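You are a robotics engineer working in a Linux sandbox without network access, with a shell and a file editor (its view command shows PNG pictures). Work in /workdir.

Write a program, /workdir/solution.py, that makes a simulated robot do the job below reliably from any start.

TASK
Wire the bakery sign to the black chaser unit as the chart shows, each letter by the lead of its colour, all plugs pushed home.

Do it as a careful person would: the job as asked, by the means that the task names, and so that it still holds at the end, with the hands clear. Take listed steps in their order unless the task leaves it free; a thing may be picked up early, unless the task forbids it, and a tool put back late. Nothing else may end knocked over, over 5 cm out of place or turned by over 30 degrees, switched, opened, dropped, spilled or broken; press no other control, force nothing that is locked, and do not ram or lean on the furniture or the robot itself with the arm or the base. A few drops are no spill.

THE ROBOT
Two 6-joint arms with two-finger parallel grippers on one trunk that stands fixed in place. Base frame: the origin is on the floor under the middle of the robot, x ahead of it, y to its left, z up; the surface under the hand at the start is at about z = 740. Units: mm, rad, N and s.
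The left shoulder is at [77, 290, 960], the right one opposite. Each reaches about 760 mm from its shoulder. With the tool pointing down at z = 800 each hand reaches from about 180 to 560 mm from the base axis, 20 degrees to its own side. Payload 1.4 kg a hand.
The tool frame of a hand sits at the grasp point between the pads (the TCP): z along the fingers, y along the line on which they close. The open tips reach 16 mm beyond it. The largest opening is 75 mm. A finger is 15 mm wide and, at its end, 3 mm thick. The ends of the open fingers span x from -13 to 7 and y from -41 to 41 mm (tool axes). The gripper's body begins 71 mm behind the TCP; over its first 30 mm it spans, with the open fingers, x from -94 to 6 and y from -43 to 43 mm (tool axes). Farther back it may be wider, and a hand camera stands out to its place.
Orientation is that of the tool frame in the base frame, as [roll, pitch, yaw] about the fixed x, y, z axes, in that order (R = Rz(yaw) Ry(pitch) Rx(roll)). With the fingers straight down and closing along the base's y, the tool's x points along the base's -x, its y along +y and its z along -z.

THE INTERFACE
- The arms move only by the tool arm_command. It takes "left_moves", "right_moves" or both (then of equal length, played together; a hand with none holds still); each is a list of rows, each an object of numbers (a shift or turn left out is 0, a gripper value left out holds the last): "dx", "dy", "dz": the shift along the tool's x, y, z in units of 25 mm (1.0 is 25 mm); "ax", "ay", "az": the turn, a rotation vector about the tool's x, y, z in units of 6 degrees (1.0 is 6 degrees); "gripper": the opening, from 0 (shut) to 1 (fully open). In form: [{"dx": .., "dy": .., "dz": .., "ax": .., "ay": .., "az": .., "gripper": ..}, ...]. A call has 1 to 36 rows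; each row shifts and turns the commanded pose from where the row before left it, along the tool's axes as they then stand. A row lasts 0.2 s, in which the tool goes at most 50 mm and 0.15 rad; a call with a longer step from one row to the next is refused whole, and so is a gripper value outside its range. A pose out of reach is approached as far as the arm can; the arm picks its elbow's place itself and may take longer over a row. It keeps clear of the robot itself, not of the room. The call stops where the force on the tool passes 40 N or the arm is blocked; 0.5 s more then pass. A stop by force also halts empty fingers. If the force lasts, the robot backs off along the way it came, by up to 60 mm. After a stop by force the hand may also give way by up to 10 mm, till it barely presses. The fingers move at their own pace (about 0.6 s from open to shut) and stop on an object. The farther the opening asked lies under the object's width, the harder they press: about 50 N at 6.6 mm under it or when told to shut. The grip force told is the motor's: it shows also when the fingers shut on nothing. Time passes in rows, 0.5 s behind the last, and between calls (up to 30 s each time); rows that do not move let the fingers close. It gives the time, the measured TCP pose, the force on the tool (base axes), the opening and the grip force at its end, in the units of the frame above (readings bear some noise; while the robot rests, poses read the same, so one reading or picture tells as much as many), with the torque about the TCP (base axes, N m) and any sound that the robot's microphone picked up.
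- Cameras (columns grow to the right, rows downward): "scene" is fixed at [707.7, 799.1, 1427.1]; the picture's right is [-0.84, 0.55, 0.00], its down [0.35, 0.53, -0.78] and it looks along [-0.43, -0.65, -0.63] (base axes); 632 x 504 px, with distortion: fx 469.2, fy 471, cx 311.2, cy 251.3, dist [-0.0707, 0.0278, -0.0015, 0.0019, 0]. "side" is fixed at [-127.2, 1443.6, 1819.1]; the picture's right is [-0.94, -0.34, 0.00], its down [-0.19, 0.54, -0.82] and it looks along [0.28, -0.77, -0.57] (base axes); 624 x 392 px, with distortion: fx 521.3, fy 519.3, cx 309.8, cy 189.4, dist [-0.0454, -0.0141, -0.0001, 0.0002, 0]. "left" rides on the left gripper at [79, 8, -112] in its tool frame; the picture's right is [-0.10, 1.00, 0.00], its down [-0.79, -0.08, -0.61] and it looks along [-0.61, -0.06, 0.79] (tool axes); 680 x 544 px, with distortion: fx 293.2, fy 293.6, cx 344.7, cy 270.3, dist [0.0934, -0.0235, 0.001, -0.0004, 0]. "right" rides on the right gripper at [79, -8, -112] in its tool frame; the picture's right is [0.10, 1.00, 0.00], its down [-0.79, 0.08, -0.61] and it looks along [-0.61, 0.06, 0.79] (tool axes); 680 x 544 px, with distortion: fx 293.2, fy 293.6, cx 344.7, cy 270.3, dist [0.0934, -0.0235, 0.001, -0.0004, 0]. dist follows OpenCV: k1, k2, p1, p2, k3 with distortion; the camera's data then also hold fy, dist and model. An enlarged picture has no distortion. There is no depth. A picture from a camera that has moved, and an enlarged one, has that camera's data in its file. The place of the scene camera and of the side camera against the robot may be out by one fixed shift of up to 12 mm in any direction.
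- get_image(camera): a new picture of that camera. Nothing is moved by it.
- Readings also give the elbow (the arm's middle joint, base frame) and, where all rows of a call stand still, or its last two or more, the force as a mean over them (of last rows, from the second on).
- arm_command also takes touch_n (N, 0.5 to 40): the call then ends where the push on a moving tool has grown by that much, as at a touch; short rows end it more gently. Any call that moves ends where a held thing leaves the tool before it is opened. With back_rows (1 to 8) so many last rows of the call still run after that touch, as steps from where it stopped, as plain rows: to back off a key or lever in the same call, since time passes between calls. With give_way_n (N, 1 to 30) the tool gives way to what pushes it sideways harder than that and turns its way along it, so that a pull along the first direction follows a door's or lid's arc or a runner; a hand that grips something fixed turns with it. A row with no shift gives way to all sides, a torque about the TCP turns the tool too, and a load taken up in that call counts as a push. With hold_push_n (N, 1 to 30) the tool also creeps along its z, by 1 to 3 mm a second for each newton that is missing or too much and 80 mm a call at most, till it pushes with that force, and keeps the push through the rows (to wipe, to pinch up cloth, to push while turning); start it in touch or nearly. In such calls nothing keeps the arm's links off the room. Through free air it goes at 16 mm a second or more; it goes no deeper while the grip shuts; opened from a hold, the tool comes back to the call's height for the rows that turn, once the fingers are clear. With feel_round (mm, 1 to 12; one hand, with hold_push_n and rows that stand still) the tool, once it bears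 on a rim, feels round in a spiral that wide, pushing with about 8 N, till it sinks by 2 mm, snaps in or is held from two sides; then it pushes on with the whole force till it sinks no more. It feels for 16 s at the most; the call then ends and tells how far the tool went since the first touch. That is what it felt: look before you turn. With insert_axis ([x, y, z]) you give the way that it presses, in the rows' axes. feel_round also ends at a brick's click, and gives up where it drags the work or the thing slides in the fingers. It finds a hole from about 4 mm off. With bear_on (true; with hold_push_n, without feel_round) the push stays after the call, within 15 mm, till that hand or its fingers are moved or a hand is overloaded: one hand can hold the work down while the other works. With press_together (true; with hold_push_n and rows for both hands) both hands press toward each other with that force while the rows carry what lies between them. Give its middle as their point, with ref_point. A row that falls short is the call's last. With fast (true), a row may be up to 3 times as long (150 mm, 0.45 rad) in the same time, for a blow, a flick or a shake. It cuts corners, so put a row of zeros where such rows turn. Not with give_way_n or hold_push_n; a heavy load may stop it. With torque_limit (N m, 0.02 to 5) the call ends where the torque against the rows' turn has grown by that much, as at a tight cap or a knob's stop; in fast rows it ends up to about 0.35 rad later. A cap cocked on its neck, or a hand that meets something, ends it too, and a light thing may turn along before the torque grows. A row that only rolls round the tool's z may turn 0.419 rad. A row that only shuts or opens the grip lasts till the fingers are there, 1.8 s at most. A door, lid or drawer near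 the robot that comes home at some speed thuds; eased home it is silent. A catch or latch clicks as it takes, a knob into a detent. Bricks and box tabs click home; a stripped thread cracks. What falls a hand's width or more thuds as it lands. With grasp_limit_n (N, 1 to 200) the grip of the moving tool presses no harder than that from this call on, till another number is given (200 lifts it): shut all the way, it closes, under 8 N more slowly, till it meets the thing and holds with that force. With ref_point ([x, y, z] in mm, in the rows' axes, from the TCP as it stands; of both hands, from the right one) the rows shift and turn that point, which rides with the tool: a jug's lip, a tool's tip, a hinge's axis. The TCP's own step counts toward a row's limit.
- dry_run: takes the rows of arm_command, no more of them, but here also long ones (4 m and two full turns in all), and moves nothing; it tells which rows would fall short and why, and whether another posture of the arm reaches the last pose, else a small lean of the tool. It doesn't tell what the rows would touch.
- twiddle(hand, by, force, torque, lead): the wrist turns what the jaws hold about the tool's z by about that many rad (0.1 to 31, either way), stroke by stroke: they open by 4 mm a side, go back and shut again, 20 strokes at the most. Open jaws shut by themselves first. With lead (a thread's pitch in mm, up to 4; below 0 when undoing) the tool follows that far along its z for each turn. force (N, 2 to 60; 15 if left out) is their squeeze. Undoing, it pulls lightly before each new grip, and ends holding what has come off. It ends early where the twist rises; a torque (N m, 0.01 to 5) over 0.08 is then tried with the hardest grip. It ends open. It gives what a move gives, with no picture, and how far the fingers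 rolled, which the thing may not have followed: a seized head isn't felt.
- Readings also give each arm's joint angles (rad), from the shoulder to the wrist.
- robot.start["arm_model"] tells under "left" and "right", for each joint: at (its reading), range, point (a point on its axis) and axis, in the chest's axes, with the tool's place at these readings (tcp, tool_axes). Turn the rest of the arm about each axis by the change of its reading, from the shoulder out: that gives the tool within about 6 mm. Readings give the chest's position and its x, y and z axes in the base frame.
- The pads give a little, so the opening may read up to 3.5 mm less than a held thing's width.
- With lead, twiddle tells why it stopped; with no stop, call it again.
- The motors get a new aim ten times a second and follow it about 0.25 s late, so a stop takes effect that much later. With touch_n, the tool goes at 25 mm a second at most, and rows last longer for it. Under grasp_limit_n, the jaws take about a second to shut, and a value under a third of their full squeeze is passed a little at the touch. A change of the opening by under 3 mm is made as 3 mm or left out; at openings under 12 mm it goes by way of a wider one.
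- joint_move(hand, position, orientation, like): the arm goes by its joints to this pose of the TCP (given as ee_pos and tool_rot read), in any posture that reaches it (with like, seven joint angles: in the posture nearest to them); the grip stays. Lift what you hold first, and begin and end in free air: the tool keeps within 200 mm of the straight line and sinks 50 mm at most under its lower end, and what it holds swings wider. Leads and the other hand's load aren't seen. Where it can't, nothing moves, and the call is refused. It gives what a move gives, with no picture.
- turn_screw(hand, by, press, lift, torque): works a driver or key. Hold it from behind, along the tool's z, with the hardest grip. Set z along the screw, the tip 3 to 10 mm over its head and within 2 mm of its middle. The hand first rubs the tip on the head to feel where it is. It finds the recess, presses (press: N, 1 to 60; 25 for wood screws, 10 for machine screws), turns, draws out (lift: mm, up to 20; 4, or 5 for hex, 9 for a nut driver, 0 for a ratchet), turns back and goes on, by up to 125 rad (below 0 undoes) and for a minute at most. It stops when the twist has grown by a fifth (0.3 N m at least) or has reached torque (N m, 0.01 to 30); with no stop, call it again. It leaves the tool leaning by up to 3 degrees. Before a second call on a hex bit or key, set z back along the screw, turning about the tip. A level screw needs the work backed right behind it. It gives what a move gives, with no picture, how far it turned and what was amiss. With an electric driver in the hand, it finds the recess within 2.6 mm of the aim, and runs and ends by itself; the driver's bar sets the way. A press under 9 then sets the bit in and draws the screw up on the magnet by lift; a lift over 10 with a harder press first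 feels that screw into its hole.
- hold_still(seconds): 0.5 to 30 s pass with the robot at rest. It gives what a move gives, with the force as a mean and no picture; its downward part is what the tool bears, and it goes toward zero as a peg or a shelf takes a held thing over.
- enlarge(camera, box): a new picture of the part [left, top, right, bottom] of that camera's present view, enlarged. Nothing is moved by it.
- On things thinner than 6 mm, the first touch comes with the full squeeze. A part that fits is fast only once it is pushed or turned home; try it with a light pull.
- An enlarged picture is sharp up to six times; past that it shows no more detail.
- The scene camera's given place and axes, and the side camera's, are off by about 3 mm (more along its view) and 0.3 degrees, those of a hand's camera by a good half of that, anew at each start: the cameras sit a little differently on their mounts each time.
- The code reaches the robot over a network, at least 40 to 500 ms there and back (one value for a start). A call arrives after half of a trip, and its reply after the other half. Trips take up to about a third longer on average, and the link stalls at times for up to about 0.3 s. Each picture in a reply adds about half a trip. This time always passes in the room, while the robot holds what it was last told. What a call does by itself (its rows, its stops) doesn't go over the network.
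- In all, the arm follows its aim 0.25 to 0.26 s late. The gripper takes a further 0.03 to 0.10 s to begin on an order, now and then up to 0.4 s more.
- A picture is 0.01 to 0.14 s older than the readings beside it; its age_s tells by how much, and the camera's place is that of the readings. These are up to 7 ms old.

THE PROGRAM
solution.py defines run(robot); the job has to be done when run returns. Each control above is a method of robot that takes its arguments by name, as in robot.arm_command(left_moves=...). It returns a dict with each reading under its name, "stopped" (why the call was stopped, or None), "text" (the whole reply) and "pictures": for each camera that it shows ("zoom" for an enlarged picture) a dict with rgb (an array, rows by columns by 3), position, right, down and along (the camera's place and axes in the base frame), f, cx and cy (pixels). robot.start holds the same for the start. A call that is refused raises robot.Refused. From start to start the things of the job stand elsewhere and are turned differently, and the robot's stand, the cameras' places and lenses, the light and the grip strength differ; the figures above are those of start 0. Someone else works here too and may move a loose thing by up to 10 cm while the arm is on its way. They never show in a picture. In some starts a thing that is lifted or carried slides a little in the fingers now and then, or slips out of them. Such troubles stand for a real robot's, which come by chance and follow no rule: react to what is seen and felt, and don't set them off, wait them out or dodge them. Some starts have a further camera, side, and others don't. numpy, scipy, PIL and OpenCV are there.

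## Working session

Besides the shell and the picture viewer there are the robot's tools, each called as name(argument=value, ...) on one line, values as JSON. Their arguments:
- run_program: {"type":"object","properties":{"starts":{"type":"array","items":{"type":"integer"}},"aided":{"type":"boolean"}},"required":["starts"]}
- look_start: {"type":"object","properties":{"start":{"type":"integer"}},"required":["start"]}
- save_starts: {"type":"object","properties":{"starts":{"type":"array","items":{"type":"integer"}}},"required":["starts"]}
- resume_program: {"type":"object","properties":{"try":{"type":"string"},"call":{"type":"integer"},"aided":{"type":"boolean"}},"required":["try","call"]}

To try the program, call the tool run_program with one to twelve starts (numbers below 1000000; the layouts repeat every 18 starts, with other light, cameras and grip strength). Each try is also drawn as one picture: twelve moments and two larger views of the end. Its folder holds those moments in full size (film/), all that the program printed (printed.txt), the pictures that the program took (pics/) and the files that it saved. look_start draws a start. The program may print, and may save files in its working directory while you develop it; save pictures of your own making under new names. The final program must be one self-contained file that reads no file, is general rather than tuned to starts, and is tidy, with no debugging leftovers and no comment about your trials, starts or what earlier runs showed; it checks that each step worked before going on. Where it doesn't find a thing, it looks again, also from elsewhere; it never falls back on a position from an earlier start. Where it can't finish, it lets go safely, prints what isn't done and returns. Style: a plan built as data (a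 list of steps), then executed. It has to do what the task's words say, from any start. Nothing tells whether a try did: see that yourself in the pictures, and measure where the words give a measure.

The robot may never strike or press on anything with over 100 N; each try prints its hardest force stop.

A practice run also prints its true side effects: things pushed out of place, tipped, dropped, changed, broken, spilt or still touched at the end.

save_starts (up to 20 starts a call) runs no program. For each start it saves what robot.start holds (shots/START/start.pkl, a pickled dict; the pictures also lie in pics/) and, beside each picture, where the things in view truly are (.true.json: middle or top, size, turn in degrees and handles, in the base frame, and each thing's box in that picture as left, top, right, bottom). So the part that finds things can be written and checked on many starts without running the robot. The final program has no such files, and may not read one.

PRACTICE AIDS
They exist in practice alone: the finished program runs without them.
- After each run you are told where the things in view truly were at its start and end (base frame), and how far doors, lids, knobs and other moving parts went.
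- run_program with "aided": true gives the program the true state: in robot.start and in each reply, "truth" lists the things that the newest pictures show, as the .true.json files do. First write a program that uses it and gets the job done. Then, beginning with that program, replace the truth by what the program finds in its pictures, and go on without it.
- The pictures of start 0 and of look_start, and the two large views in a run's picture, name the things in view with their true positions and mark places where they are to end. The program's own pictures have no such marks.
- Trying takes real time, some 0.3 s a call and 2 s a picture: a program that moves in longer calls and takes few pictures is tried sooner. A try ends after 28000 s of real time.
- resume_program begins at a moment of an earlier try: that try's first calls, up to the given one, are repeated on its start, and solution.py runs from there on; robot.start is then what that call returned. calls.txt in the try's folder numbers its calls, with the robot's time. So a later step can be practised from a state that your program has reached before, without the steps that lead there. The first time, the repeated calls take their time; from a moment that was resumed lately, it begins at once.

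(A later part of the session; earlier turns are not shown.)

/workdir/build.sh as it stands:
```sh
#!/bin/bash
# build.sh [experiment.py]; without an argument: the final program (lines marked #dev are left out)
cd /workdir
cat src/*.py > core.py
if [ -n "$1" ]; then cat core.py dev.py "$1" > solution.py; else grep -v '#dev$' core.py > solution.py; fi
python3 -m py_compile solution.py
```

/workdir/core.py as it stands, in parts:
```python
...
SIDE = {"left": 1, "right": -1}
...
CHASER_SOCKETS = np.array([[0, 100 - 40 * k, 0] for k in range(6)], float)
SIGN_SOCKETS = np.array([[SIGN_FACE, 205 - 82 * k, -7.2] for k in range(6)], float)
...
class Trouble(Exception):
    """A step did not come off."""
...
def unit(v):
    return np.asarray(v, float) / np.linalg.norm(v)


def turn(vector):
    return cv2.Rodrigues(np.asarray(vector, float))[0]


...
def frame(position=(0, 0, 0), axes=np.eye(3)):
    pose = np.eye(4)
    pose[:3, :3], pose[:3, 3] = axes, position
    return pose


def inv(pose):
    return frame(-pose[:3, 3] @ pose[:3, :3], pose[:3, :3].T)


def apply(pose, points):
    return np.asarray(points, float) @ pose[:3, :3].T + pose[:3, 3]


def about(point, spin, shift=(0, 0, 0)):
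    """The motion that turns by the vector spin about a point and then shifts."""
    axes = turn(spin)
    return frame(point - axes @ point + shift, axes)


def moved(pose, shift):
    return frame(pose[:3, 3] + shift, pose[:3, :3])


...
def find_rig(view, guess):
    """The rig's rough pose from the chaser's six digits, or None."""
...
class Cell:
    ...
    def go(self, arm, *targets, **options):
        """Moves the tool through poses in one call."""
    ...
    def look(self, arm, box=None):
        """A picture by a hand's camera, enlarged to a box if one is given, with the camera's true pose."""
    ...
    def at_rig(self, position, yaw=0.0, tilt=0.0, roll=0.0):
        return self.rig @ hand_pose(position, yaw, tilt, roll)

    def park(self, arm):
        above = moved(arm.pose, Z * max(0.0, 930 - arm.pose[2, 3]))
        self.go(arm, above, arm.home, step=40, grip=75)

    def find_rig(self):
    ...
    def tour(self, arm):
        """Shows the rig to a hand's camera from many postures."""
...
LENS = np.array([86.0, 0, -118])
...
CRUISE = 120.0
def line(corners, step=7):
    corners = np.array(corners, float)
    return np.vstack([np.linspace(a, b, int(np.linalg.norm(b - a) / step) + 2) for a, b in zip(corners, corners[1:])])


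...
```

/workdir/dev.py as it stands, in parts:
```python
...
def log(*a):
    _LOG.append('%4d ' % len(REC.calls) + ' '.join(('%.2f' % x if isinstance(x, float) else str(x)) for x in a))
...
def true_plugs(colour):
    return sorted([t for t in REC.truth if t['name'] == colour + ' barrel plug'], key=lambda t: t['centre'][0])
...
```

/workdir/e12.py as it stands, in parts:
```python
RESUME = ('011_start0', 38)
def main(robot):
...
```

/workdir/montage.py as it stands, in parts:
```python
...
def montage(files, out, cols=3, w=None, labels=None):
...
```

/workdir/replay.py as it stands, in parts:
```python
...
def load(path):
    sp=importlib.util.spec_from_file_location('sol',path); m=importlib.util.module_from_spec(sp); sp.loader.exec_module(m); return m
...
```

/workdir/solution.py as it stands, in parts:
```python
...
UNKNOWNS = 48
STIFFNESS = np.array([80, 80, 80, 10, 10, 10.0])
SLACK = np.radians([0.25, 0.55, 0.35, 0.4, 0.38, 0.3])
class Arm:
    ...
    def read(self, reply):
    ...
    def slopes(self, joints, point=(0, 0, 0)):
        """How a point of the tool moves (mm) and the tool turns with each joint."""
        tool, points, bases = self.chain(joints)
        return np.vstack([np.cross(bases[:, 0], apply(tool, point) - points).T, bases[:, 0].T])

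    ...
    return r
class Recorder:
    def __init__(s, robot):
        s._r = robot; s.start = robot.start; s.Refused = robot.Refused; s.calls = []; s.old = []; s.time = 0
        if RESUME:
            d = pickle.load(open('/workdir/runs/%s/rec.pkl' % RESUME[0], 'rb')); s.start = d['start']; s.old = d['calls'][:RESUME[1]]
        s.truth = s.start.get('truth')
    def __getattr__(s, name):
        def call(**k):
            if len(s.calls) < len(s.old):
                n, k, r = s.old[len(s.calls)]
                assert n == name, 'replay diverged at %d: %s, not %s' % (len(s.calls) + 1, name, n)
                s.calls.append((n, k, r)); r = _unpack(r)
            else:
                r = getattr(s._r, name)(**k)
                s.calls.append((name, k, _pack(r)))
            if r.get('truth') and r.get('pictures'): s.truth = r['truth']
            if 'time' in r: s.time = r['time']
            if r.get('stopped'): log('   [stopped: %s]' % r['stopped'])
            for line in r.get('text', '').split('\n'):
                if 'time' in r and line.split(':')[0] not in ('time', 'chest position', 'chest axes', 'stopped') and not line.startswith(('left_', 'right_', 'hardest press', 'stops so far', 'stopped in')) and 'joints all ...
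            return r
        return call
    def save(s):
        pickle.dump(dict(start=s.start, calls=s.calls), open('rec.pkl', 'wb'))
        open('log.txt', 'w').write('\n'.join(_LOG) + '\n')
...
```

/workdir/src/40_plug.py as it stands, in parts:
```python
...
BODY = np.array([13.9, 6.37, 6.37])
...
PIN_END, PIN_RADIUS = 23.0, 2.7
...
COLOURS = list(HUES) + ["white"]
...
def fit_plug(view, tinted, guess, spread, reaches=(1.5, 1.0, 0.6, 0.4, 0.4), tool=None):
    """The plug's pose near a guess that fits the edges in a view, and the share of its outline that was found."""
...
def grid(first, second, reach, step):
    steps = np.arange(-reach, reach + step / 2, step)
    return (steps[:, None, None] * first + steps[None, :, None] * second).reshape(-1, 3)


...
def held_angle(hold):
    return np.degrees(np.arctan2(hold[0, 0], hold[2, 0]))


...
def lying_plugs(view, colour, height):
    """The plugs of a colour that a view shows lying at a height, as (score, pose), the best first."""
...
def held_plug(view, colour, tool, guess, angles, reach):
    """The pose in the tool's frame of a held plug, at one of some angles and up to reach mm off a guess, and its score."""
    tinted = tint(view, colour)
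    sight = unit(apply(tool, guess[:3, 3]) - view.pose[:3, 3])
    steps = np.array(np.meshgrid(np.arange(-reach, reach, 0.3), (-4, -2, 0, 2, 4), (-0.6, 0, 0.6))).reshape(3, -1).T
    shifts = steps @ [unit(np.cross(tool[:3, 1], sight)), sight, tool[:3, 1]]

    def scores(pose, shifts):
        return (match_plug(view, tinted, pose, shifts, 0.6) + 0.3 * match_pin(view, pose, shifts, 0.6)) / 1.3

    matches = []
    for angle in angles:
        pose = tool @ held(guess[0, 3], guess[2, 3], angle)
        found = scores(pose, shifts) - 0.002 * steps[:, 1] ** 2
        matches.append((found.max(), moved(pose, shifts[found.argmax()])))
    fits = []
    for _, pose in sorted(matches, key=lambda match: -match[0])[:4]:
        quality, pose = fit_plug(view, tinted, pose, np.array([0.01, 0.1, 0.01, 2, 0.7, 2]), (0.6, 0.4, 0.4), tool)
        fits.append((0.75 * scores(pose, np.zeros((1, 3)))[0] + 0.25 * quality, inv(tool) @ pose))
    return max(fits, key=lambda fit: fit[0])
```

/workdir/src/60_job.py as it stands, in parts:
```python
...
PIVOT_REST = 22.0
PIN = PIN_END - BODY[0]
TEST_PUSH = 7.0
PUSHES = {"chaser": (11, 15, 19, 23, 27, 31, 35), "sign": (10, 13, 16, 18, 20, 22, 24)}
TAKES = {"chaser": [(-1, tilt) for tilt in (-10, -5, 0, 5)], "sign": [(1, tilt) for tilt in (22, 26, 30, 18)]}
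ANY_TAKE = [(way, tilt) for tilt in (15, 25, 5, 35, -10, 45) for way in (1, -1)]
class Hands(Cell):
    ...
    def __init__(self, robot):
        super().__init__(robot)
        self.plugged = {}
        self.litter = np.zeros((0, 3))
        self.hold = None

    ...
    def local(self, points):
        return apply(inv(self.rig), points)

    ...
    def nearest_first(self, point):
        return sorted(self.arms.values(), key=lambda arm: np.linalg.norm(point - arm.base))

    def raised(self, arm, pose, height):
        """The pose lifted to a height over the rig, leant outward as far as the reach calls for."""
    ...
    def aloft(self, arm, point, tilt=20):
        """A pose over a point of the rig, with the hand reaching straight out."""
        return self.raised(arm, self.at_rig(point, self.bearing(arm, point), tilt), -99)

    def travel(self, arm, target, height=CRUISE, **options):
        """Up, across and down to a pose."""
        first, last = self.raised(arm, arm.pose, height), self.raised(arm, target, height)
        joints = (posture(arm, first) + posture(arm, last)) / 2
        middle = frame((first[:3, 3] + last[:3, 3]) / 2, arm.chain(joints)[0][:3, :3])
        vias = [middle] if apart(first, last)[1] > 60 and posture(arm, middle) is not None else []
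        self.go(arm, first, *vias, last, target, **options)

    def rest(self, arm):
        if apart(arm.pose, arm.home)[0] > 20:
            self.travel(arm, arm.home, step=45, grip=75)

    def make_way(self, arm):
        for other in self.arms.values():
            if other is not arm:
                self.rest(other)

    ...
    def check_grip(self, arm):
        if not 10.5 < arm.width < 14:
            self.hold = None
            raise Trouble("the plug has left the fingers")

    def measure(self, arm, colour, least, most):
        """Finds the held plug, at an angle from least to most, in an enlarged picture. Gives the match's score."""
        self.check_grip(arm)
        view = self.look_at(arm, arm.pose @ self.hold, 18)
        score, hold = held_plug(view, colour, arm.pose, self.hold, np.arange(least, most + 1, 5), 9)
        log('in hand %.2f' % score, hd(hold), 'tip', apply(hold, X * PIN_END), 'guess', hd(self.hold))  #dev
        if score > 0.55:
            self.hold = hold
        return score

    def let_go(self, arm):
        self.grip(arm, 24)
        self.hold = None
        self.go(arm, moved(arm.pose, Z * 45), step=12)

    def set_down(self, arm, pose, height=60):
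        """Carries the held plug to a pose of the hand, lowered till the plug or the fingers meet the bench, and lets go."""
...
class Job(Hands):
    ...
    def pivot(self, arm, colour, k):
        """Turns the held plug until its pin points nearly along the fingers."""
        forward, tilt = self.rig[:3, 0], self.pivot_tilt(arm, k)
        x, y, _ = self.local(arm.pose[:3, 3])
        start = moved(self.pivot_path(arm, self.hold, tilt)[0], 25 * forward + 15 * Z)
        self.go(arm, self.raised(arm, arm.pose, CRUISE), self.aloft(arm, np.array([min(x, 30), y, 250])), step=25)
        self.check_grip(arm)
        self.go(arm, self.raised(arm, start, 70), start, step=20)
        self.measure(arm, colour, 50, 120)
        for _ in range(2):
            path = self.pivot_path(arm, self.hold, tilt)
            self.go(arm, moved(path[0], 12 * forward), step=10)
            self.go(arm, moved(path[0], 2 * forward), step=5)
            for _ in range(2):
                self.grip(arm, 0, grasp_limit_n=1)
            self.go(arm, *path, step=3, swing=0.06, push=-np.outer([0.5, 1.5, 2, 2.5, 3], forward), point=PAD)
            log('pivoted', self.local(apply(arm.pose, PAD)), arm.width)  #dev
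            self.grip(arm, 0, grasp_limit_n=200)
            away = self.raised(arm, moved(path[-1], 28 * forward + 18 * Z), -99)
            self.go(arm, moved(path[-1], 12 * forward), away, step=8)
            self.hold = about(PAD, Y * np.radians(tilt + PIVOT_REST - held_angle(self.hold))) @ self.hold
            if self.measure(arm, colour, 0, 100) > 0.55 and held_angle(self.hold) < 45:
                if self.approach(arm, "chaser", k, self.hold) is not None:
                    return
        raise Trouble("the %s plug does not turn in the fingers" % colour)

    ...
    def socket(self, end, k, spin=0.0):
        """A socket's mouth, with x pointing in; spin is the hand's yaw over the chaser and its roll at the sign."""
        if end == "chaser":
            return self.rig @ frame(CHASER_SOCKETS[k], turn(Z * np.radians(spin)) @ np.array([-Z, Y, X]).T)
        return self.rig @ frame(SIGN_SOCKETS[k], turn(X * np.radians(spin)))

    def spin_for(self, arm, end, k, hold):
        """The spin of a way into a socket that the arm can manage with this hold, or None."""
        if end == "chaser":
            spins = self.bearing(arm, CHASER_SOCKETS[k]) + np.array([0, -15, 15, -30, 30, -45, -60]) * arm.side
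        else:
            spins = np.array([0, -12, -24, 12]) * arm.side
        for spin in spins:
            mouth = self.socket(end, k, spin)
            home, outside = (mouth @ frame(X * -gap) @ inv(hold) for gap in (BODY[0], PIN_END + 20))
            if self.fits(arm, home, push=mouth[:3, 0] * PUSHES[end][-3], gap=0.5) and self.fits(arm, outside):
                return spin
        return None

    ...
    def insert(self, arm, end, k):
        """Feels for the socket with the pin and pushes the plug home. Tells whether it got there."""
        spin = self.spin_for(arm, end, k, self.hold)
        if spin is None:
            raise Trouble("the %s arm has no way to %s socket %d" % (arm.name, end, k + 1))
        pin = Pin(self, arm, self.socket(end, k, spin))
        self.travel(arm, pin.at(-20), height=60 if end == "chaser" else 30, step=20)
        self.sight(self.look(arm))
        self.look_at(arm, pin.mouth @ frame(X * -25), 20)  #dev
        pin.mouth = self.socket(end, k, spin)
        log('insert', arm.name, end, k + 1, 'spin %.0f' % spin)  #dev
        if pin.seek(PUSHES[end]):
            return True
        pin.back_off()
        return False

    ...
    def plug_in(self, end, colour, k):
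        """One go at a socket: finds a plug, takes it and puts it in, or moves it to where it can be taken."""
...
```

```bash
cd /workdir && awk '$1>=94' runs/028*/log.txt | cut -c1-200 | head -40
```

```text
  94 insert right sign 4 spin 0
  95    truth [([282.0, 21.0, 790.0], 3, -174.0), ([417.0, -4.0, 771.0], 96, -90.0)]
 100 face: landed [1.7 7.6 2.4] light 2.5 pressed 4.3 [4.3 6.7 2.8] [-10.2  -1.    0.6]
 103 landed [ 2.4 -0.7 -3.9] gain 0.1
 104 push 13 [-0.  -1.6 -4.5] tool [-0.6  6.3  0.6]
 105    truth [([282.0, 21.0, 790.0], 3, -174.0), ([434.0, -2.0, 767.0], 89, -89.0)]
 106 push 16 [ 0.2 -1.7 -4.5] tool [-0.4  6.2  0.4]
 107    truth [([282.0, 21.0, 790.0], 3, -174.0), ([434.0, -1.0, 766.0], 89, -89.0)]
 108 push 19 [ 0.2 -1.5 -4.5] tool [-0.4  6.2  0.1]
 109    truth [([282.0, 21.0, 790.0], 3, -174.0), ([434.0, -1.0, 766.0], 89, -89.0)]
 110 push 22 [ 0.2 -1.7 -4.7] tool [-0.4  6.1  0.6]
 111    truth [([282.0, 21.0, 790.0], 3, -174.0), ([434.0, -2.0, 766.0], 89, -89.0)]
 112    [stopped: stopped in row 16 (right hand): the force on the tool passed its limit at 40 N (the readings are from after the stop); the commanded pose is now the measured one]
 112 push 26 [-6.9 -9.2 -6.3] tool [-0.4  8.2 -0.3]
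 113    truth [([282.0, 21.0, 790.0], 3, -174.0), ([432.0, -8.0, 766.0], 88, -90.0)]
 114    [stopped: stopped in row 18 (right hand): the force on the tool passed its limit at 40 N (the readings are from after the stop); the commanded pose is now the measured one]
 114 push 30 [-15.9 -16.6  -3.6] tool [-0.5  9.1  0.6]
 115    truth [([282.0, 21.0, 790.0], 3, -174.0), ([426.0, -16.0, 769.0], 88, -89.0)]
 116    [stopped: stopped in row 18 (right hand): the force on the tool passed its limit at 40 N (the readings are from after the stop); the commanded pose is now the measured one]
 116 push 30 [-17.5 -23.9   0.1] tool [-1.   8.1  0.6]
 117    truth [([282.0, 21.0, 790.0], 3, -174.0), ([422.0, -23.0, 772.0], 88, -89.0)]
 118    [stopped: stopped in row 19 (right hand): the force on the tool passed its limit at 40 N (the readings are from after the stop); the commanded pose is now the measured one]
 118 push 36 [ -5.5 -28.3  17. ] tool [ 0.3  4.2 -1.6]
 119    truth [([282.0, 21.0, 790.0], 2, -174.0), ([433.0, -27.0, 788.0], 92, -91.0)]
 123    truth [([282.0, 21.0, 790.0], 2, -174.0), ([435.0, -30.0, 748.0], 84, -64.0)]
```

```bash
cd /workdir && cat replay.py; cat > a19.py <<'E'
import pickle,sys,numpy as np
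src=open('runs/026_start0/solution.py').read().replace("RESUME = ('011_start0', 38)","RESUME = ('026_start0', 150)")
g={}; exec(src,g)
class Fake:
    start=None; Refused=Exception
Cell=g['Cell']; old=Cell.command
def command(self,arm,rows,aim=None,**o):
    r=old(self,arm,rows,aim,**o); n=len(g['REC'].calls)
    if r and (66<n<77 or 97<n<146):
        rep=g['REC'].calls[-1][2]
        J=arm.slopes(arm.joints); w=np.r_[arm.force/1000,rep[arm.name+'_moment']]
        lag=arm.aim-arm.joints
        if np.abs(lag).max()>0.06: print(n,'K*lag',g['STIFFNESS']*lag,'read',-J.T@w,'F',arm.force)
    return r
Cell.command=command
g['Recorder'].save=lambda s:None
np.set_printoptions(precision=2,suppress=True,linewidth=200)
g['run'](Fake())
E
python3 a19.py
```

```text
import pickle, cv2, numpy as np, importlib.util, sys
class End(BaseException): pass
class Fake:
    class Refused(Exception): pass
    def __init__(s, folder, stop=None):
        d=pickle.load(open(folder+'/rec.pkl','rb')); s.start=d['start']; s.calls=d['calls']; s.i=0; s.stop=stop
    def __getattr__(s,name):
        def call(**k):
            if s.i>=len(s.calls) or (s.stop and s.i>=s.stop): raise End()
            n,kk,r=s.calls[s.i]; s.i+=1
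            if n!=name: print('replay diverged at',s.i,n,name); raise End()
            return unpack(r)
        return call
def unpack(r):
    r=dict(r)
    if r.get('pictures'): r['pictures']={c:dict(p,rgb=cv2.imdecode(p['png'],1)) for c,p in r['pictures'].items()}
    return r
def load(path):
    sp=importlib.util.spec_from_file_location('sol',path); m=importlib.util.module_from_spec(sp); sp.loader.exec_module(m); return m
def views(folder, m, errors=None):
    """All pictures of a run as Views with the arms' state, numbered by call."""
    f=Fake(folder); arms={n:m.Arm(n,f.start) for n in m.SIDE}; out={}
    if errors:
        for n in arms: arms[n].errors=errors[n]
    for i,(n,k,r) in enumerate(f.calls):
        if 'left_ee_pos' in r:
            for a in arms.values(): a.read(r)
        if r.get('pictures') and k.get('camera') in arms:
            r=unpack(r); v=m.View(list(r['pictures'].values())[0]); a=arms[k['camera']]
            v.arm,v.parts=a,a.error_motions(a.joints); v.pose=a.camera(v)[0]; v.truth=r.get('truth'); v.tools={n:b.pose for n,b in arms.items()}; v.width=a.width; v.zoom=n=='enlarge'
            out[i+1]=v
    return out
def save(name,im): cv2.imwrite(name,np.clip(im,0,255).astype(np.uint8)[...,::-1] if im.ndim==3 else np.clip(im,0,255).astype(np.uint8))
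72 K*lag [0.29 2.74 1.35 0.66 0.23 0.06] read [-0.42  1.62  0.31 -0.19  0.4  -0.02] F [-2.9  2.2  6.1]
73 K*lag [0.15 4.58 2.26 0.8  0.32 0.02] read [-0.46  4.29  2.46  0.41  0.65 -0.16] F [-3.1  1.7 14.5]
74 K*lag [0.6  5.   4.12 1.22 0.6  0.09] read [ 0.28  5.43  4.69  1.49  0.42 -0.02] F [ 1.6 -0.7 16.3]
75 K*lag [ 0.44  1.26  1.16  0.62  0.29 -0.01] read [ 0.12  1.43  2.09  0.95  0.12 -0.  ] F [ 2.3 -2.5  3. ]
99 K*lag [-2.29 -1.4  -1.71 -1.41  0.66 -0.01] read [-2.13 -0.71 -1.26 -0.85  0.68 -0.02] F [-5.5  1.3 -0.1]
102 K*lag [-2.1  -0.8  -2.06 -1.35  0.75 -0.02] read [-2.34 -0.86 -1.5  -1.02  0.82  0.  ] F [-6.1  1.4 -0.1]
103 K*lag [-3.42 -0.86 -3.27 -1.91  0.95 -0.03] read [-2.93 -2.68 -6.8  -4.55  0.94  0.27] F [-19.9  -8.1   1.8]
104 K*lag [-4.17 -1.26 -3.   -2.6   1.24  0.04] read [-3.8  -0.74 -3.76 -2.76  1.18  0.06] F [-15.5  -2.2   3.2]
105 K*lag [-4.96 -1.57 -3.99 -3.1   1.55 -0.05] read [-4.96 -1.14 -3.47 -2.5   1.67 -0.04] F [-15.4   1.1   1.9]
106 K*lag [-5.44 -1.82 -4.72 -3.41  1.75 -0.04] read [-5.74 -1.98 -5.32 -3.62  1.92  0.02] F [-20.7  -1.1   1.8]
110 K*lag [-3.11 -0.3  -5.56 -1.96  1.28  0.06] read [-3.27 -1.86 -4.13 -2.64  1.43  0.04] F [-13.6  -2.4   0.3]
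113 K*lag [-0.67 -1.91 -2.67  0.6  -0.31  0.12] read [ 0.38 -3.19 -2.38 -0.85  0.11  0.14] F [-0.6 -1.7 -6.2]
114 K*lag [-2.34 -1.06 -3.87 -0.68  0.41 -0.02] read [-1.57 -3.5  -4.71 -2.55  0.76  0.09] F [-10.   -3.8  -3.8]
115 K*lag [-3.79 -1.16 -4.88 -1.42  0.7  -0.05] read [-2.69 -2.37 -3.97 -2.5   1.09  0.08] F [-11.2  -1.7  -1. ]
116 K*lag [-4.51 -1.46 -5.77 -1.95  1.01  0.04] read [-4.56 -2.53 -3.93 -2.43  1.67 -0.01] F [-13.5   1.5  -1.5]
117 K*lag [-5.32 -1.96 -6.4  -2.5   1.31  0.11] read [-4.05 -4.67 -7.35 -4.34  1.57  0.2 ] F [-19.3  -4.6  -3.3]
119 K*lag [-5.82 -1.99 -8.44 -3.21  2.01  0.13] read [-5.48 -5.64 -9.45 -5.69  2.05  0.23] F [-25.8  -5.8  -3.2]
121 K*lag [-5.86 -2.67 -8.94 -3.87  2.55  0.07] read [ -5.25  -6.39 -12.03  -7.49   2.24   0.36] F [-31.8 -11.3  -1.8]
122 K*lag [-2.77 -1.27 -5.05 -1.84  1.34  0.17] read [-2.61 -3.38 -5.66 -3.46  1.33  0.19] F [-14.2  -4.7  -1.8]
125 K*lag [-0.1  -2.67 -2.03  0.69 -0.2  -0.07] read [ 0.63 -4.15 -2.44 -0.59  0.18  0.12] F [ 1.4 -0.8 -9. ]
126 K*lag [-0.98 -1.7  -3.3  -0.61  0.55 -0.08] read [-0.61 -2.47 -2.17 -0.92  0.62 -0.03] F [-2.8 -0.7 -4.3]
127 K*lag [-3.13 -1.31 -5.53 -1.14  0.75 -0.06] read [-2.71 -3.29 -3.58 -1.77  1.31 -0.09] F [-8.6  0.4 -4.7]
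129 K*lag [-4.26 -2.17 -6.93 -2.25  1.56 -0.05] read [-3.45 -4.28 -6.44 -3.74  1.43  0.08] F [-16.5  -3.8  -3.5]
131 K*lag [-4.77 -2.83 -7.74 -3.13  1.99  0.01] read [-3.75 -5.7  -9.8  -5.96  1.87  0.3 ] F [-24.2  -9.5  -2.9]
136 K*lag [ 0.42 -3.58 -0.35  0.74 -0.23 -0.02] read [ 0.94 -2.83  0.41  1.25  0.03 -0.08] F [ 7.8  3.7 -9.2]
137 K*lag [ 0.37 -3.56 -0.94  0.7  -0.13 -0.1 ] read [ 0.79 -4.18 -2.37 -0.51  0.12  0.11] F [ 1.9 -0.8 -9.2]
138 K*lag [-0.51 -2.37 -3.23 -0.43  0.64 -0.11] read [-0.3  -3.52 -3.36 -1.53  0.59  0.07] F [-3.9 -2.5 -5.7]
139 K*lag [-2.62 -2.13 -4.89 -1.06  0.78 -0.1 ] read [-1.77 -3.96 -4.04 -1.91  0.94  0.09] F [-7.3 -1.3 -6.1]
140 K*lag [-2.77 -2.55 -5.74 -1.58  1.09 -0.04] read [-1.85 -4.02 -4.92 -2.77  1.03  0.27] F [-9.5 -3.  -4.5]
141 K*lag [-3.51 -3.28 -5.73 -2.22  1.4  -0.02] read [-2.99 -6.65 -9.01 -5.01  1.35  0.3 ] F [-19.2  -7.4  -7. ]
```

```bash
cd /workdir && ls runs | head -30; ls v | head -80 | tr '\n' ' '; python3 - <<'E'
import glob,json,cv2,numpy as np,montage
ims=[];tags=[]
for s in (0,3,7,14):
    for c in ('scene','left'):
        f=glob.glob('shots/%d/pics/*%s.png'%(s,c))[0]; ims.append(cv2.imread(f)); tags.append('%d %s'%(s,c))
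montage.montage(ims,'v/m.png',4,420,tags)
t=json.load(open(glob.glob('shots/0/pics/*scene.true.json')[0]))
print([x for x in (t if isinstance(t,list) else t['things']) if 'plug' not in x['name'] and 'lead' not in x['name']][:8])
E
```

```text
002_start0
003_start0
003_start4
003_start7
004_start0
005_start0
006_start0
007_start0
008_start0
009_start0
010_start0
010_start4
011_start0
012_start0
013_start0
014_start0
015_start0
016_start0
017_start0
018_start0
019_start0
020_start0
021_start0
022_start0
023_start0
024_start0
025_start0
026_start0
027_start0
028_start0
a.png b.png c.png m.png m2.png []
```

View /workdir/v/m.png

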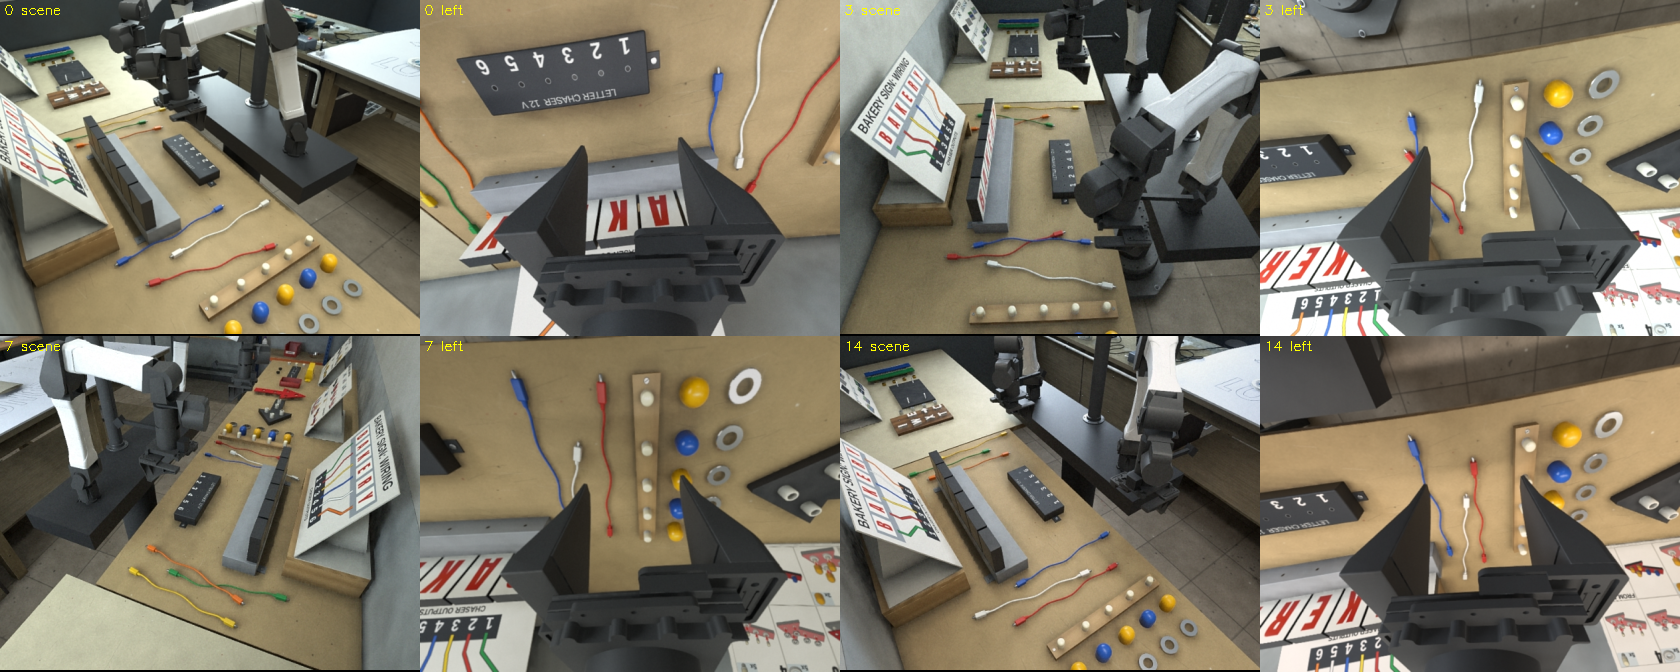

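```bash
cd /workdir && cat > src/55_pin.py <<'E'

# ---------------------------------------------------------------- feeling for a socket

PIN = PIN_END - BODY[0]
TEST_PUSH = 7.0
# Each shove is a force (N) and how far the plug is rocked meanwhile (degrees).
SHOVES = {"chaser": ((13, 0), (17, 2), (21, 3), (25, 4), (29, 4), (32, 6)),
          "sign": ((13, 0), (16, 3), (19, 4), (21, 4), (22, 7), (23, 4))}
ROCKING = np.array([(0, 0), (1, 0), (0, 0.6), (-1, 0), (0, -0.6), (0.5, 0), (0, 0)])


class Pin:
    """A held plug's pin at a socket. Places are a depth along the socket and two figures across it, as read."""

    def __init__(self, cell, arm, mouth):
        self.cell, self.arm, self.mouth = cell, arm, mouth
        self.nose = apply(cell.hold, X * PIN_END)
        self.snaps = cell.snaps

    def at(self, depth, across=(0, 0), lean=(0, 0)):
        axes = (self.mouth @ frame(axes=turn(np.radians(np.r_[0, lean]))) @ inv(self.cell.hold))[:3, :3]
        return frame(apply(self.mouth, np.r_[depth, across]) - axes @ self.nose, axes)

    @property
    def tip(self):
        return apply(inv(self.mouth) @ self.arm.pose, self.nose)

    @property
    def snapped(self):
        return self.cell.snaps > self.snaps

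    def push(self, poses, forces, step=10):
        """Goes through poses while pushing along the socket, and gives the depth at the end."""
        self.cell.go(self.arm, *poses, step=step, swing=0.06, push=np.outer(forces, self.mouth[:3, 0]), point=self.nose)
        return self.tip[0]

    def land(self, depth, across):
        """Sets the pin down lightly on a face that lies at about a depth."""
        self.draw_out(depth)
        self.cell.go(self.arm, self.at(min(self.tip[0], depth - 5), self.tip[1:]), self.at(depth - 4, across), step=7)
        self.cell.check_grip(self.arm)
        self.push([self.at(depth + 1, across)], [0.5], step=2.5)
        return self.tip

    def draw_out(self, face):
        for pull in (2, 5, 8, 12):
            if self.tip[0] > face + 3.5:
                self.push([self.at(face - 4, self.tip[1:])] * 2, [-pull, 0])

    def back_off(self):
        self.draw_out(1.0)
        self.cell.go(self.arm, self.at(min(self.tip[0], -8), self.tip[1:]), self.at(-20), step=8)

    def feel_face(self):
        """The depth of the face beside the socket, under a light push and under the test push."""
        beside = np.array([7.0, 0])
        self.cell.go(self.arm, self.at(-9, beside), step=10)
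        landed = self.land(-1, beside)
        face = self.push([self.at(landed[0] + 2, landed[1:])], [2])
        pressed = self.push([self.at(face + 2, landed[1:])], [TEST_PUSH])
        log('face: landed', landed, 'light %.1f pressed %.1f' % (face, pressed), self.tip, self.arm.force)  #dev
        return face, pressed

    def push_home(self, face, across, shoves):
        """Shoves harder and harder till the plug snaps in or turns out not to be in the socket."""
        for force, rock in shoves:
            poses = [self.at(face + PIN - 1, across, lean) for lean in (rock * ROCKING if rock else np.zeros((3, 2)))]
            depth = self.push(poses + poses[-1:], [force] * len(poses) + [2], step=18) - face
            log('   shove %d: depth %.1f' % (force, depth), self.tip, self.arm.width)  #dev
            self.cell.check_grip(self.arm)
            if self.snapped or (depth < 1.5 and force > shoves[0][0]):
                break
            across = (across + self.tip[1:]) / 2
        STATS.append('%d%s' % (force, '' if self.snapped else '!'))  #dev
        return depth

    def seek(self, shoves, tries=14):
        """Tries the likeliest places for the socket in turn. Tells whether the plug went home."""
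        face, pressed = self.feel_face()
        sight = self.cell.hold[:3, :3].T @ unit(self.nose - LENS)
        places = grid(Y, Z, 6, 0.25)[:, 1:]
        off = np.linalg.norm((places - 0.6 * np.clip(face, -3, 3) * sight[1:] / sight[0]) / (1.1, 1.4), axis=1)
        belief = np.exp(-0.5 * off ** 2) + 0.04 * np.exp(-0.125 * off ** 2)
        side, trim = int(np.sqrt(len(places))), np.zeros(2)
        for _ in range(tries):
            across = places[cv2.GaussianBlur(belief.reshape(side, side), (0, 0), 3.5).argmax()]
            landed = self.land(face, across + trim)[1:]
            trim = np.clip(trim + 0.4 * (across - landed), -2, 2)
            gain = self.push([self.at(face + 2, landed)], [TEST_PUSH]) - pressed
            log('peck', across, 'landed', landed, 'gain %.1f' % gain, self.tip)  #dev
            STATS.append('.')  #dev
            if gain > 1.2:
                depth = self.push_home(face, landed, shoves)
                if self.snapped or depth > PIN - 2:
                    self.push([self.at(self.tip[0], self.tip[1:])], [0.5])
                    return True
                if depth > 3.5:
                    return False
            belief *= 1 - 0.9 * np.exp(-(np.linalg.norm(places - landed, axis=1) / 1.5) ** 4)
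        return False
E
python3 - <<'E'
import re
p='src/60_job.py'; s=open(p).read()
s=s.replace('''PIN = PIN_END - BODY[0]
TEST_PUSH = 7.0
PUSHES = {"chaser": (11, 15, 19, 23, 27, 31, 35), "sign": (10, 13, 16, 18, 20, 22, 24)}
''','')
s=s.replace("push=mouth[:3, 0] * PUSHES[end][-3]","push=mouth[:3, 0] * SHOVES[end][3][0]")
s=s.replace("pin.seek(PUSHES[end])","pin.seek(SHOVES[end])")
s=s.replace('''        self.plugged = {}
        self.litter''','''        self.plugged = {}
        self.sides = {}
        self.litter''')
s=s.replace('''        score, hold = held_plug(view, colour, arm.pose, self.hold, np.arange(least, most + 1, 5), 9)
''','''        score, hold = held_plug(view, colour, arm.pose, self.hold, np.arange(least, most + 1, 5), 9)
''')
s=s.replace('''        for _ in range(2):
            angle = held_angle(self.hold)
            self.measure(arm, colour, angle - 15, angle + 15)
            if self.insert''','''        for attempt in range(3):
            angle = held_angle(self.hold)
            if end == "chaser" or attempt or self.measure(arm, colour, angle, angle) < 0.55:
                self.measure(arm, colour, angle - 15, angle + 15)
            if self.insert''')
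open(p,'w').write(s)
p='src/40_plug.py'; s=open(p).read()
s=s.replace('''    fits = []
    for _, pose in sorted(matches, key=lambda match: -match[0])[:4]:
        quality, pose = fit_plug(view, tinted, pose, np.array([0.01, 0.1, 0.01, 2, 0.7, 2]), (0.6, 0.4, 0.4), tool)''','''    fits, spread = [], np.array([0.01, 0.1 if len(angles) > 1 else 0.004, 0.01, 2, 0.7, 2])
    for _, pose in sorted(matches, key=lambda match: -match[0])[:4]:
        quality, pose = fit_plug(view, tinted, pose, spread, (0.6, 0.4, 0.4), tool)''')
open(p,'w').write(s)
E
cat > src/80_run.py <<'E'


# ---------------------------------------------------------------- the plan

class Wiring(Job):
    """The steps of the job."""

    def __init__(self, robot):
        super().__init__(robot)
        self.chart = []

    def learn_rig(self):
        for arm in self.arms.values():
            self.park(arm)
        first = self.find_rig()
        for arm in sorted(self.arms.values(), key=lambda arm: arm is not first):
            self.tour(arm)
            self.park(arm)

    def read_chart(self):
        arm = self.nearest_first(self.rig[:3, 3])[0]
        self.travel(arm, self.at_rig([70, 0, 225], 0, 55), step=45)
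        self.look(arm)
        self.rest(arm)
        self.chart = [(k, colour, k) for k, colour in enumerate(("green", "red", "yellow", "blue", "white", "orange"))]

    def spot_leads(self):
        """Notes on which side each lead lies."""
        best = dict.fromkeys(COLOURS, 0.0)
        for arm in self.arms.values():
            view = self.look(arm)
            for colour in COLOURS:
                for score, _ in lying_plugs(view, colour, self.floor + BODY[2])[:1]:
                    if score > best[colour]:
                        best[colour], self.sides[colour] = score, arm.name
        log('sides', self.sides, best)  #dev

    def lead_steps(self):
        """From the middle of the chaser outward, as plugs are turned against its wall beside the end sockets."""
        def rank(line):
            y = CHASER_SOCKETS[line[2], 1]
            return abs(y), y * SIDE.get(self.sides.get(line[1]), 0)

        return [step for letter, colour, output in sorted(self.chart, key=rank)
                for step in (("chaser", colour, output), ("sign", colour, letter))]

    def recover(self, end, k):
        """Lays down whatever a hand still holds, and takes the hands out of the way."""
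        for arm in self.arms.values():
            if self.hold is not None and 10 < arm.width < 15:
                y = CHASER_SOCKETS[k, 1] if end == "sign" else 70.0 * arm.side
                point = np.array([100, y + 110 * np.sign(y), 0])
                tilt = np.clip(held_angle(self.hold) - 90 if end == "chaser" else 90 + held_angle(self.hold), -5, 30)
                self.set_down(arm, self.aloft(arm, point, tilt), CRUISE)
            elif arm.width < 20:
                self.let_go(arm)
        for arm in self.arms.values():
            self.rest(arm)

    def wire(self, end, colour, k):
        for _ in range(6):
            try:
                self.plug_in(end, colour, k)
            except (Trouble, self.robot.Refused) as trouble:
                print("%s plug, %s socket %d: %s" % (colour, end, k + 1, trouble))
                log('TROUBLE', trouble)  #dev
                self.recover(end, k)
            if (end, k) in self.plugged:
                return
        raise Trouble("it did not come off in six goes")

    def withdraw(self):
        for arm in self.arms.values():
            self.rest(arm)
E
cat >> dev.py <<'E'
STATS = []
def verdict(c):
    seen = {}
    def take():
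        for col in COLOURS:
            for t in true_plugs(col): seen[col, tuple(np.round(np.array(t['centre']) / 6))] = t
    c.robot.get_image(camera='scene'); take()
    for a in c.arms.values():
        c.make_way(a); c.travel(a, c.raised(a, c.at_rig([50, 60 * a.side, 170], 0, 10), 0), step=45); c.look(a); take()
    c.make_way(None)
    ups = np.array([t['centre'] for t in seen.values() if t['tilt'] < 15 and 784 < t['centre'][2] < 798])
    rig = c.rig.copy()
    if len(ups):
        q = c.local(ups); rig = moved(rig, rig[:3, :3] @ [q[:, 0].mean(), np.mean((q[:, 1]) % 40 - 20), 0])
        if len(ups) > 2: rig = about(ups.mean(0), Z * -np.polyfit(q[:, 1], q[:, 0], 1)[0]) @ rig
    out, good = [], 0
    for letter, col, o in c.chart:
        ps = [apply(inv(rig), t['centre']) for (cc, _), t in seen.items() if cc == col]
        ch = [p[2] + rig[2, 3] - 788 for p in ps if np.hypot(*(p - CHASER_SOCKETS[o])[:2]) < 5 and p[2] > 0]
        sg = [160.5 - p[0] for p in ps if np.hypot(*(p - SIGN_SOCKETS[letter])[1:]) < 6 and p[0] > 140]
        out.append('%s %s/%s' % (col[0], '%.0f' % ch[0] if ch else 'X', '%.1f' % sg[0] if sg else 'X'))
        good += bool(ch and ch[0] < 1.2) + bool(sg and sg[0] < 1.8)
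    print('VERDICT %d/12' % good, ' '.join(out)); log('VERDICT %d/12' % good, ' '.join(out))
def whole(robot):
    c = Wiring(robot)
    c.learn_rig(); c.read_chart(); c.spot_leads()
    try:
        for end, colour, k in c.lead_steps():
            log('=====', end, colour, k + 1, 't=%.0f' % REC.time); STATS.append(' %s%s:' % (colour[0], end[0].upper()))
            if end == 'sign' and ('chaser', k) not in c.plugged: continue
            try: c.wire(end, colour, k)
            except Trouble as t: print('FAILED', end, colour, t); log('FAILED', t)
        c.withdraw()
    finally: print(''.join(STATS)); log(''.join(STATS))
    verdict(c)
E
echo 'run = wrap(whole)' > ew.py; ./build.sh ew.py
```

```text
(no output)
```

run_program(starts=[0,1,2], aided=true)

```text
start 0: the program ran to its end; ended at 817 s after 484 calls; force stops 0; side effects: none; picture: runs/029_start0/film.png
truly, at the start (base frame, mm): green jumper lead middle [465.0, -312.0, 743.0]; green barrel plug middle [313.0, -290.0, 746.0], turned -98.0 degrees; green barrel plug middle [616.0, -333.0, 746.0], turned -98.0 degrees; red jumper lead middle [444.0, 435.0, 743.0]; red barrel plug middle [296.0, 472.0, 746.0], turned -104.0 degrees; red barrel plug middle [593.0, 399.0, 746.0], turned -104.0 degrees; yellow jumper lead middle [346.0, -350.0, 743.0]; yellow barrel plug middle [193.0, -341.0, 746.0], turned -93.0 degrees; yellow barrel plug middle [499.0, -359.0, 746.0], turned -93.0 degrees; blue jumper lead middle [483.0, 293.0, 743.0]; blue barrel plug middle [330.0, 286.0, 746.0], turned -87.0 degrees; blue barrel plug middle [636.0, 302.0, 746.0], turned -87.0 degrees; white jumper lead middle [355.0, 350.0, 743.0]; white barrel plug middle [202.0, 345.0, 746.0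], turned -88.0 degrees; white barrel plug middle [508.0, 356.0, 746.0], turned -88.0 degrees; orange jumper lead middle [431.0, -240.0, 743.0]
truly, at the end (base frame, mm): green jumper lead middle [321.0, 209.0, 787.0]; green barrel plug middle [282.0, 139.0, 788.0], turned -11.0 degrees; green barrel plug middle [443.0, 245.0, 770.0], turned 9.0 degrees; red jumper lead middle [335.0, 105.0, 784.0]; red barrel plug middle [282.0, 100.0, 788.0], turned -164.0 degrees; red barrel plug middle [443.0, 163.0, 770.0], turned -176.0 degrees; yellow jumper lead middle [346.0, -350.0, 743.0]; yellow barrel plug middle [193.0, -341.0, 746.0], turned -93.0 degrees; yellow barrel plug middle [499.0, -359.0, 746.0], turned -93.0 degrees; blue jumper lead middle [330.0, -25.0, 783.0]; blue barrel plug middle [282.0, 20.0, 788.0], turned -174.0 degrees; blue barrel plug middle [443.0, -1.0, 770.0], turned -89.0 degrees; white jumper lead middle [337.0, -74.0, 778.0]; white barrel plug middle [282.0, -20.0, 789.0], turned -162.0 degrees; white barrel plug middle [443.0, -83.0, 769.0], turned -89.0 degrees; orange jumper lead middle [343.0, -91.0, 785.0]
yellow plug, chaser socket 3: the yellow plug is not where it was
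yellow plug, chaser socket 3: the yellow plug is not where it was
yellow plug, chaser socket 3: the yellow plug is not where it was
yellow plug, chaser socket 3: the yellow plug is not where it was
yellow plug, chaser socket 3: the yellow plug is not where it was
yellow plug, chaser socket 3: the yellow plug is not where it was
FAILED chaser yellow it did not come off in six goes
orange plug, sign socket 6: the orange plug lies where no hand can take it
 yC: yS: bC:.13 bS:..19 wC:.17 wS:.16 rC:.17 rS:.21 gC:.13 gS:.19 oC:.13 oS:.13
VERDICT 8/12 g 0/-0.5 r 0/-0.5 y X/X b 0/-0.5 w 1/-0.5 o X/X

start 1: the program ran to its end; ended at 1068 s after 581 calls; force stops 0; side effects: none; picture: runs/029_start1/film.png
truly, at the start (base frame, mm): green jumper lead middle [434.0, -312.0, 743.0]; green barrel plug middle [281.0, -315.0, 746.0], turned -89.0 degrees; green barrel plug middle [588.0, -309.0, 746.0], turned -89.0 degrees; red jumper lead middle [513.0, 418.0, 743.0]; red barrel plug middle [360.0, 414.0, 746.0], turned -89.0 degrees; red barrel plug middle [666.0, 427.0, 746.0], turned -87.0 degrees; yellow jumper lead middle [433.0, -362.0, 743.0]; yellow barrel plug middle [280.0, -350.0, 746.0], turned -94.0 degrees; yellow barrel plug middle [586.0, -372.0, 746.0], turned -94.0 degrees; blue jumper lead middle [427.0, 333.0, 743.0]; blue barrel plug middle [274.0, 332.0, 746.0], turned -89.0 degrees; blue barrel plug middle [581.0, 335.0, 746.0], turned -89.0 degrees; white jumper lead middle [404.0, 398.0, 743.0]; white barrel plug middle [252.0, 420.0, 746.0], turned -98.0 degrees; white barrel plug middle [555.0, 378.0, 746.0], turned -98.0 degrees; orange jumper lead middle [458.0, -244.0, 743.0]
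truly, at the end (base frame, mm): green jumper lead middle [373.0, 215.0, 798.0]; green barrel plug middle [493.0, 245.0, 769.0], turned -90.0 degrees; green barrel plug middle [331.0, 139.0, 788.0], turned 151.0 degrees; red jumper lead middle [390.0, 102.0, 794.0]; red barrel plug middle [332.0, 101.0, 788.0], turned -158.0 degrees; red barrel plug middle [492.0, 163.0, 771.0], turned -171.0 degrees; yellow jumper lead middle [382.0, 103.0, 787.0]; yellow barrel plug middle [332.0, 60.0, 788.0], turned -34.0 degrees; yellow barrel plug middle [493.0, 81.0, 770.0], turned -91.0 degrees; blue jumper lead middle [373.0, -23.0, 783.0]; blue barrel plug middle [493.0, -1.0, 770.0], turned -50.0 degrees; blue barrel plug middle [332.0, 21.0, 789.0], turned -93.0 degrees; white jumper lead middle [375.0, -77.0, 784.0]; white barrel plug middle [331.0, -20.0, 789.0], turned -158.0 degrees; white barrel plug middle [493.0, -83.0, 770.0], turned -89.0 degrees; orange jumper lead middle [393.0, -93.0, 787.0]
blue plug, chaser socket 4: the blue plug does not turn in the fingers
green plug, chaser socket 1: the green plug does not turn in the fingers
 yC:.17 yS:.13 bC:.21 bS:.16 wC:..17 wS:.16 rC:.13 rS:.19 gC:.13 gS:..13 oC:.32!.17 oS:.19
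VERDICT 10/12 g 0/-0.9 r 0/0.1 y 0/-0.9 b 1/-0.9 w 1/-0.9 o X/X

start 2: the program ran to its end; ended at 900 s after 502 calls; force stops 0; side effects: none; picture: runs/029_start2/film.png
truly, at the start (base frame, mm): green jumper lead middle [597.0, -190.0, 743.0]; green barrel plug middle [444.0, -186.0, 746.0], turned -91.0 degrees; green barrel plug middle [751.0, -194.0, 746.0], turned -91.0 degrees; red jumper lead middle [534.0, 500.0, 743.0]; red barrel plug middle [381.0, 493.0, 746.0], turned -87.0 degrees; red barrel plug middle [687.0, 509.0, 746.0], turned -85.0 degrees; yellow jumper lead middle [485.0, -293.0, 743.0]; yellow barrel plug middle [333.0, -273.0, 746.0], turned -97.0 degrees; yellow barrel plug middle [637.0, -311.0, 746.0], turned -97.0 degrees; blue jumper lead middle [572.0, 391.0, 743.0]; blue barrel plug middle [421.0, 363.0, 746.0], turned -79.0 degrees; blue barrel plug middle [722.0, 421.0, 746.0], turned -79.0 degrees; white jumper lead middle [450.0, 461.0, 743.0]; white barrel plug middle [305.0, 412.0, 746.0], turned -75.0 degrees; white barrel plug middle [583.0, 534.0, 747.0], turned -55.0 degrees; orange jumper lead middle [484.0, -207.0, 743.0]
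truly, at the end (base frame, mm): green jumper lead middle [459.0, 222.0, 796.0]; green barrel plug middle [381.0, 189.0, 789.0], turned -33.0 degrees; green barrel plug middle [545.0, 153.0, 753.0], turned -155.0 degrees; red jumper lead middle [446.0, 154.0, 783.0]; red barrel plug middle [383.0, 149.0, 788.0], turned -116.0 degrees; red barrel plug middle [543.0, 213.0, 770.0], turned 10.0 degrees; yellow jumper lead middle [446.0, 156.0, 775.0]; yellow barrel plug middle [382.0, 110.0, 788.0], turned -38.0 degrees; yellow barrel plug middle [545.0, 112.0, 746.0], turned -152.0 degrees; blue jumper lead middle [574.0, 380.0, 743.0]; blue barrel plug middle [423.0, 361.0, 746.0], turned -90.0 degrees; blue barrel plug middle [721.0, 421.0, 746.0], turned -76.0 degrees; white jumper lead middle [451.0, -31.0, 773.0]; white barrel plug middle [382.0, 30.0, 788.0], turned -130.0 degrees; white barrel plug middle [541.0, -139.0, 746.0], turned -142.0 degrees; orange jumper lead middle [442.0, -48.0, 783.0]
blue plug, chaser socket 4: there is no place to which the blue plug can be moved
blue plug, chaser socket 4: there is no place to which the blue plug can be moved
blue plug, chaser socket 4: there is no place to which the blue plug can be moved
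blue plug, chaser socket 4: there is no place to which the blue plug can be moved
blue plug, chaser socket 4: there is no place to which the blue plug can be moved
blue plug, chaser socket 4: there is no place to which the blue plug can be moved
FAILED chaser blue it did not come off in six goes
yellow plug, sign socket 3: the yellow plug lies where no hand can take it
yellow plug, sign socket 3: the yellow plug lies where no hand can take it
yellow plug, sign socket 3: the yellow plug lies where no hand can take it
yellow plug, sign socket 3: the yellow plug lies where no hand can take it
yellow plug, sign socket 3: the yellow plug lies where no hand can take it
yellow plug, sign socket 3: the yellow plug lies where no hand can take it
FAILED sign yellow it did not come off in six goes
white plug, sign socket 5: the white plug lies where no hand can take it
white plug, sign socket 5: the white plug lies where no hand can take it
white plug, sign socket 5: the white plug lies where no hand can take it
white plug, sign socket 5: the white plug lies where no hand can take it
white plug, sign socket 5: the white plug lies where no hand can take it
white plug, sign socket 5: the white plug lies where no hand can take it
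FAILED sign white it did not come off in six goes
green plug, sign socket 1: the green plug lies where no hand can take it
green plug, sign socket 1: the green plug lies where no hand can take it
green plug, sign socket 1: the green plug lies where no hand can take it
green plug, sign socket 1: the green plug lies where no hand can take it
green plug, sign socket 1: the green plug lies where no hand can take it
green plug, sign socket 1: the green plug lies where no hand can take it
FAILED sign green it did not come off in six goes
 bC: bS: yC:.13 yS: wC:..17 wS: rC:.13 rS:.16 gC:.17 gS: oC:.17 oS:..19
VERDICT 5/12 g 1/X r 0/-0.8 y 0/X b X/X w 0/X o X/X
```

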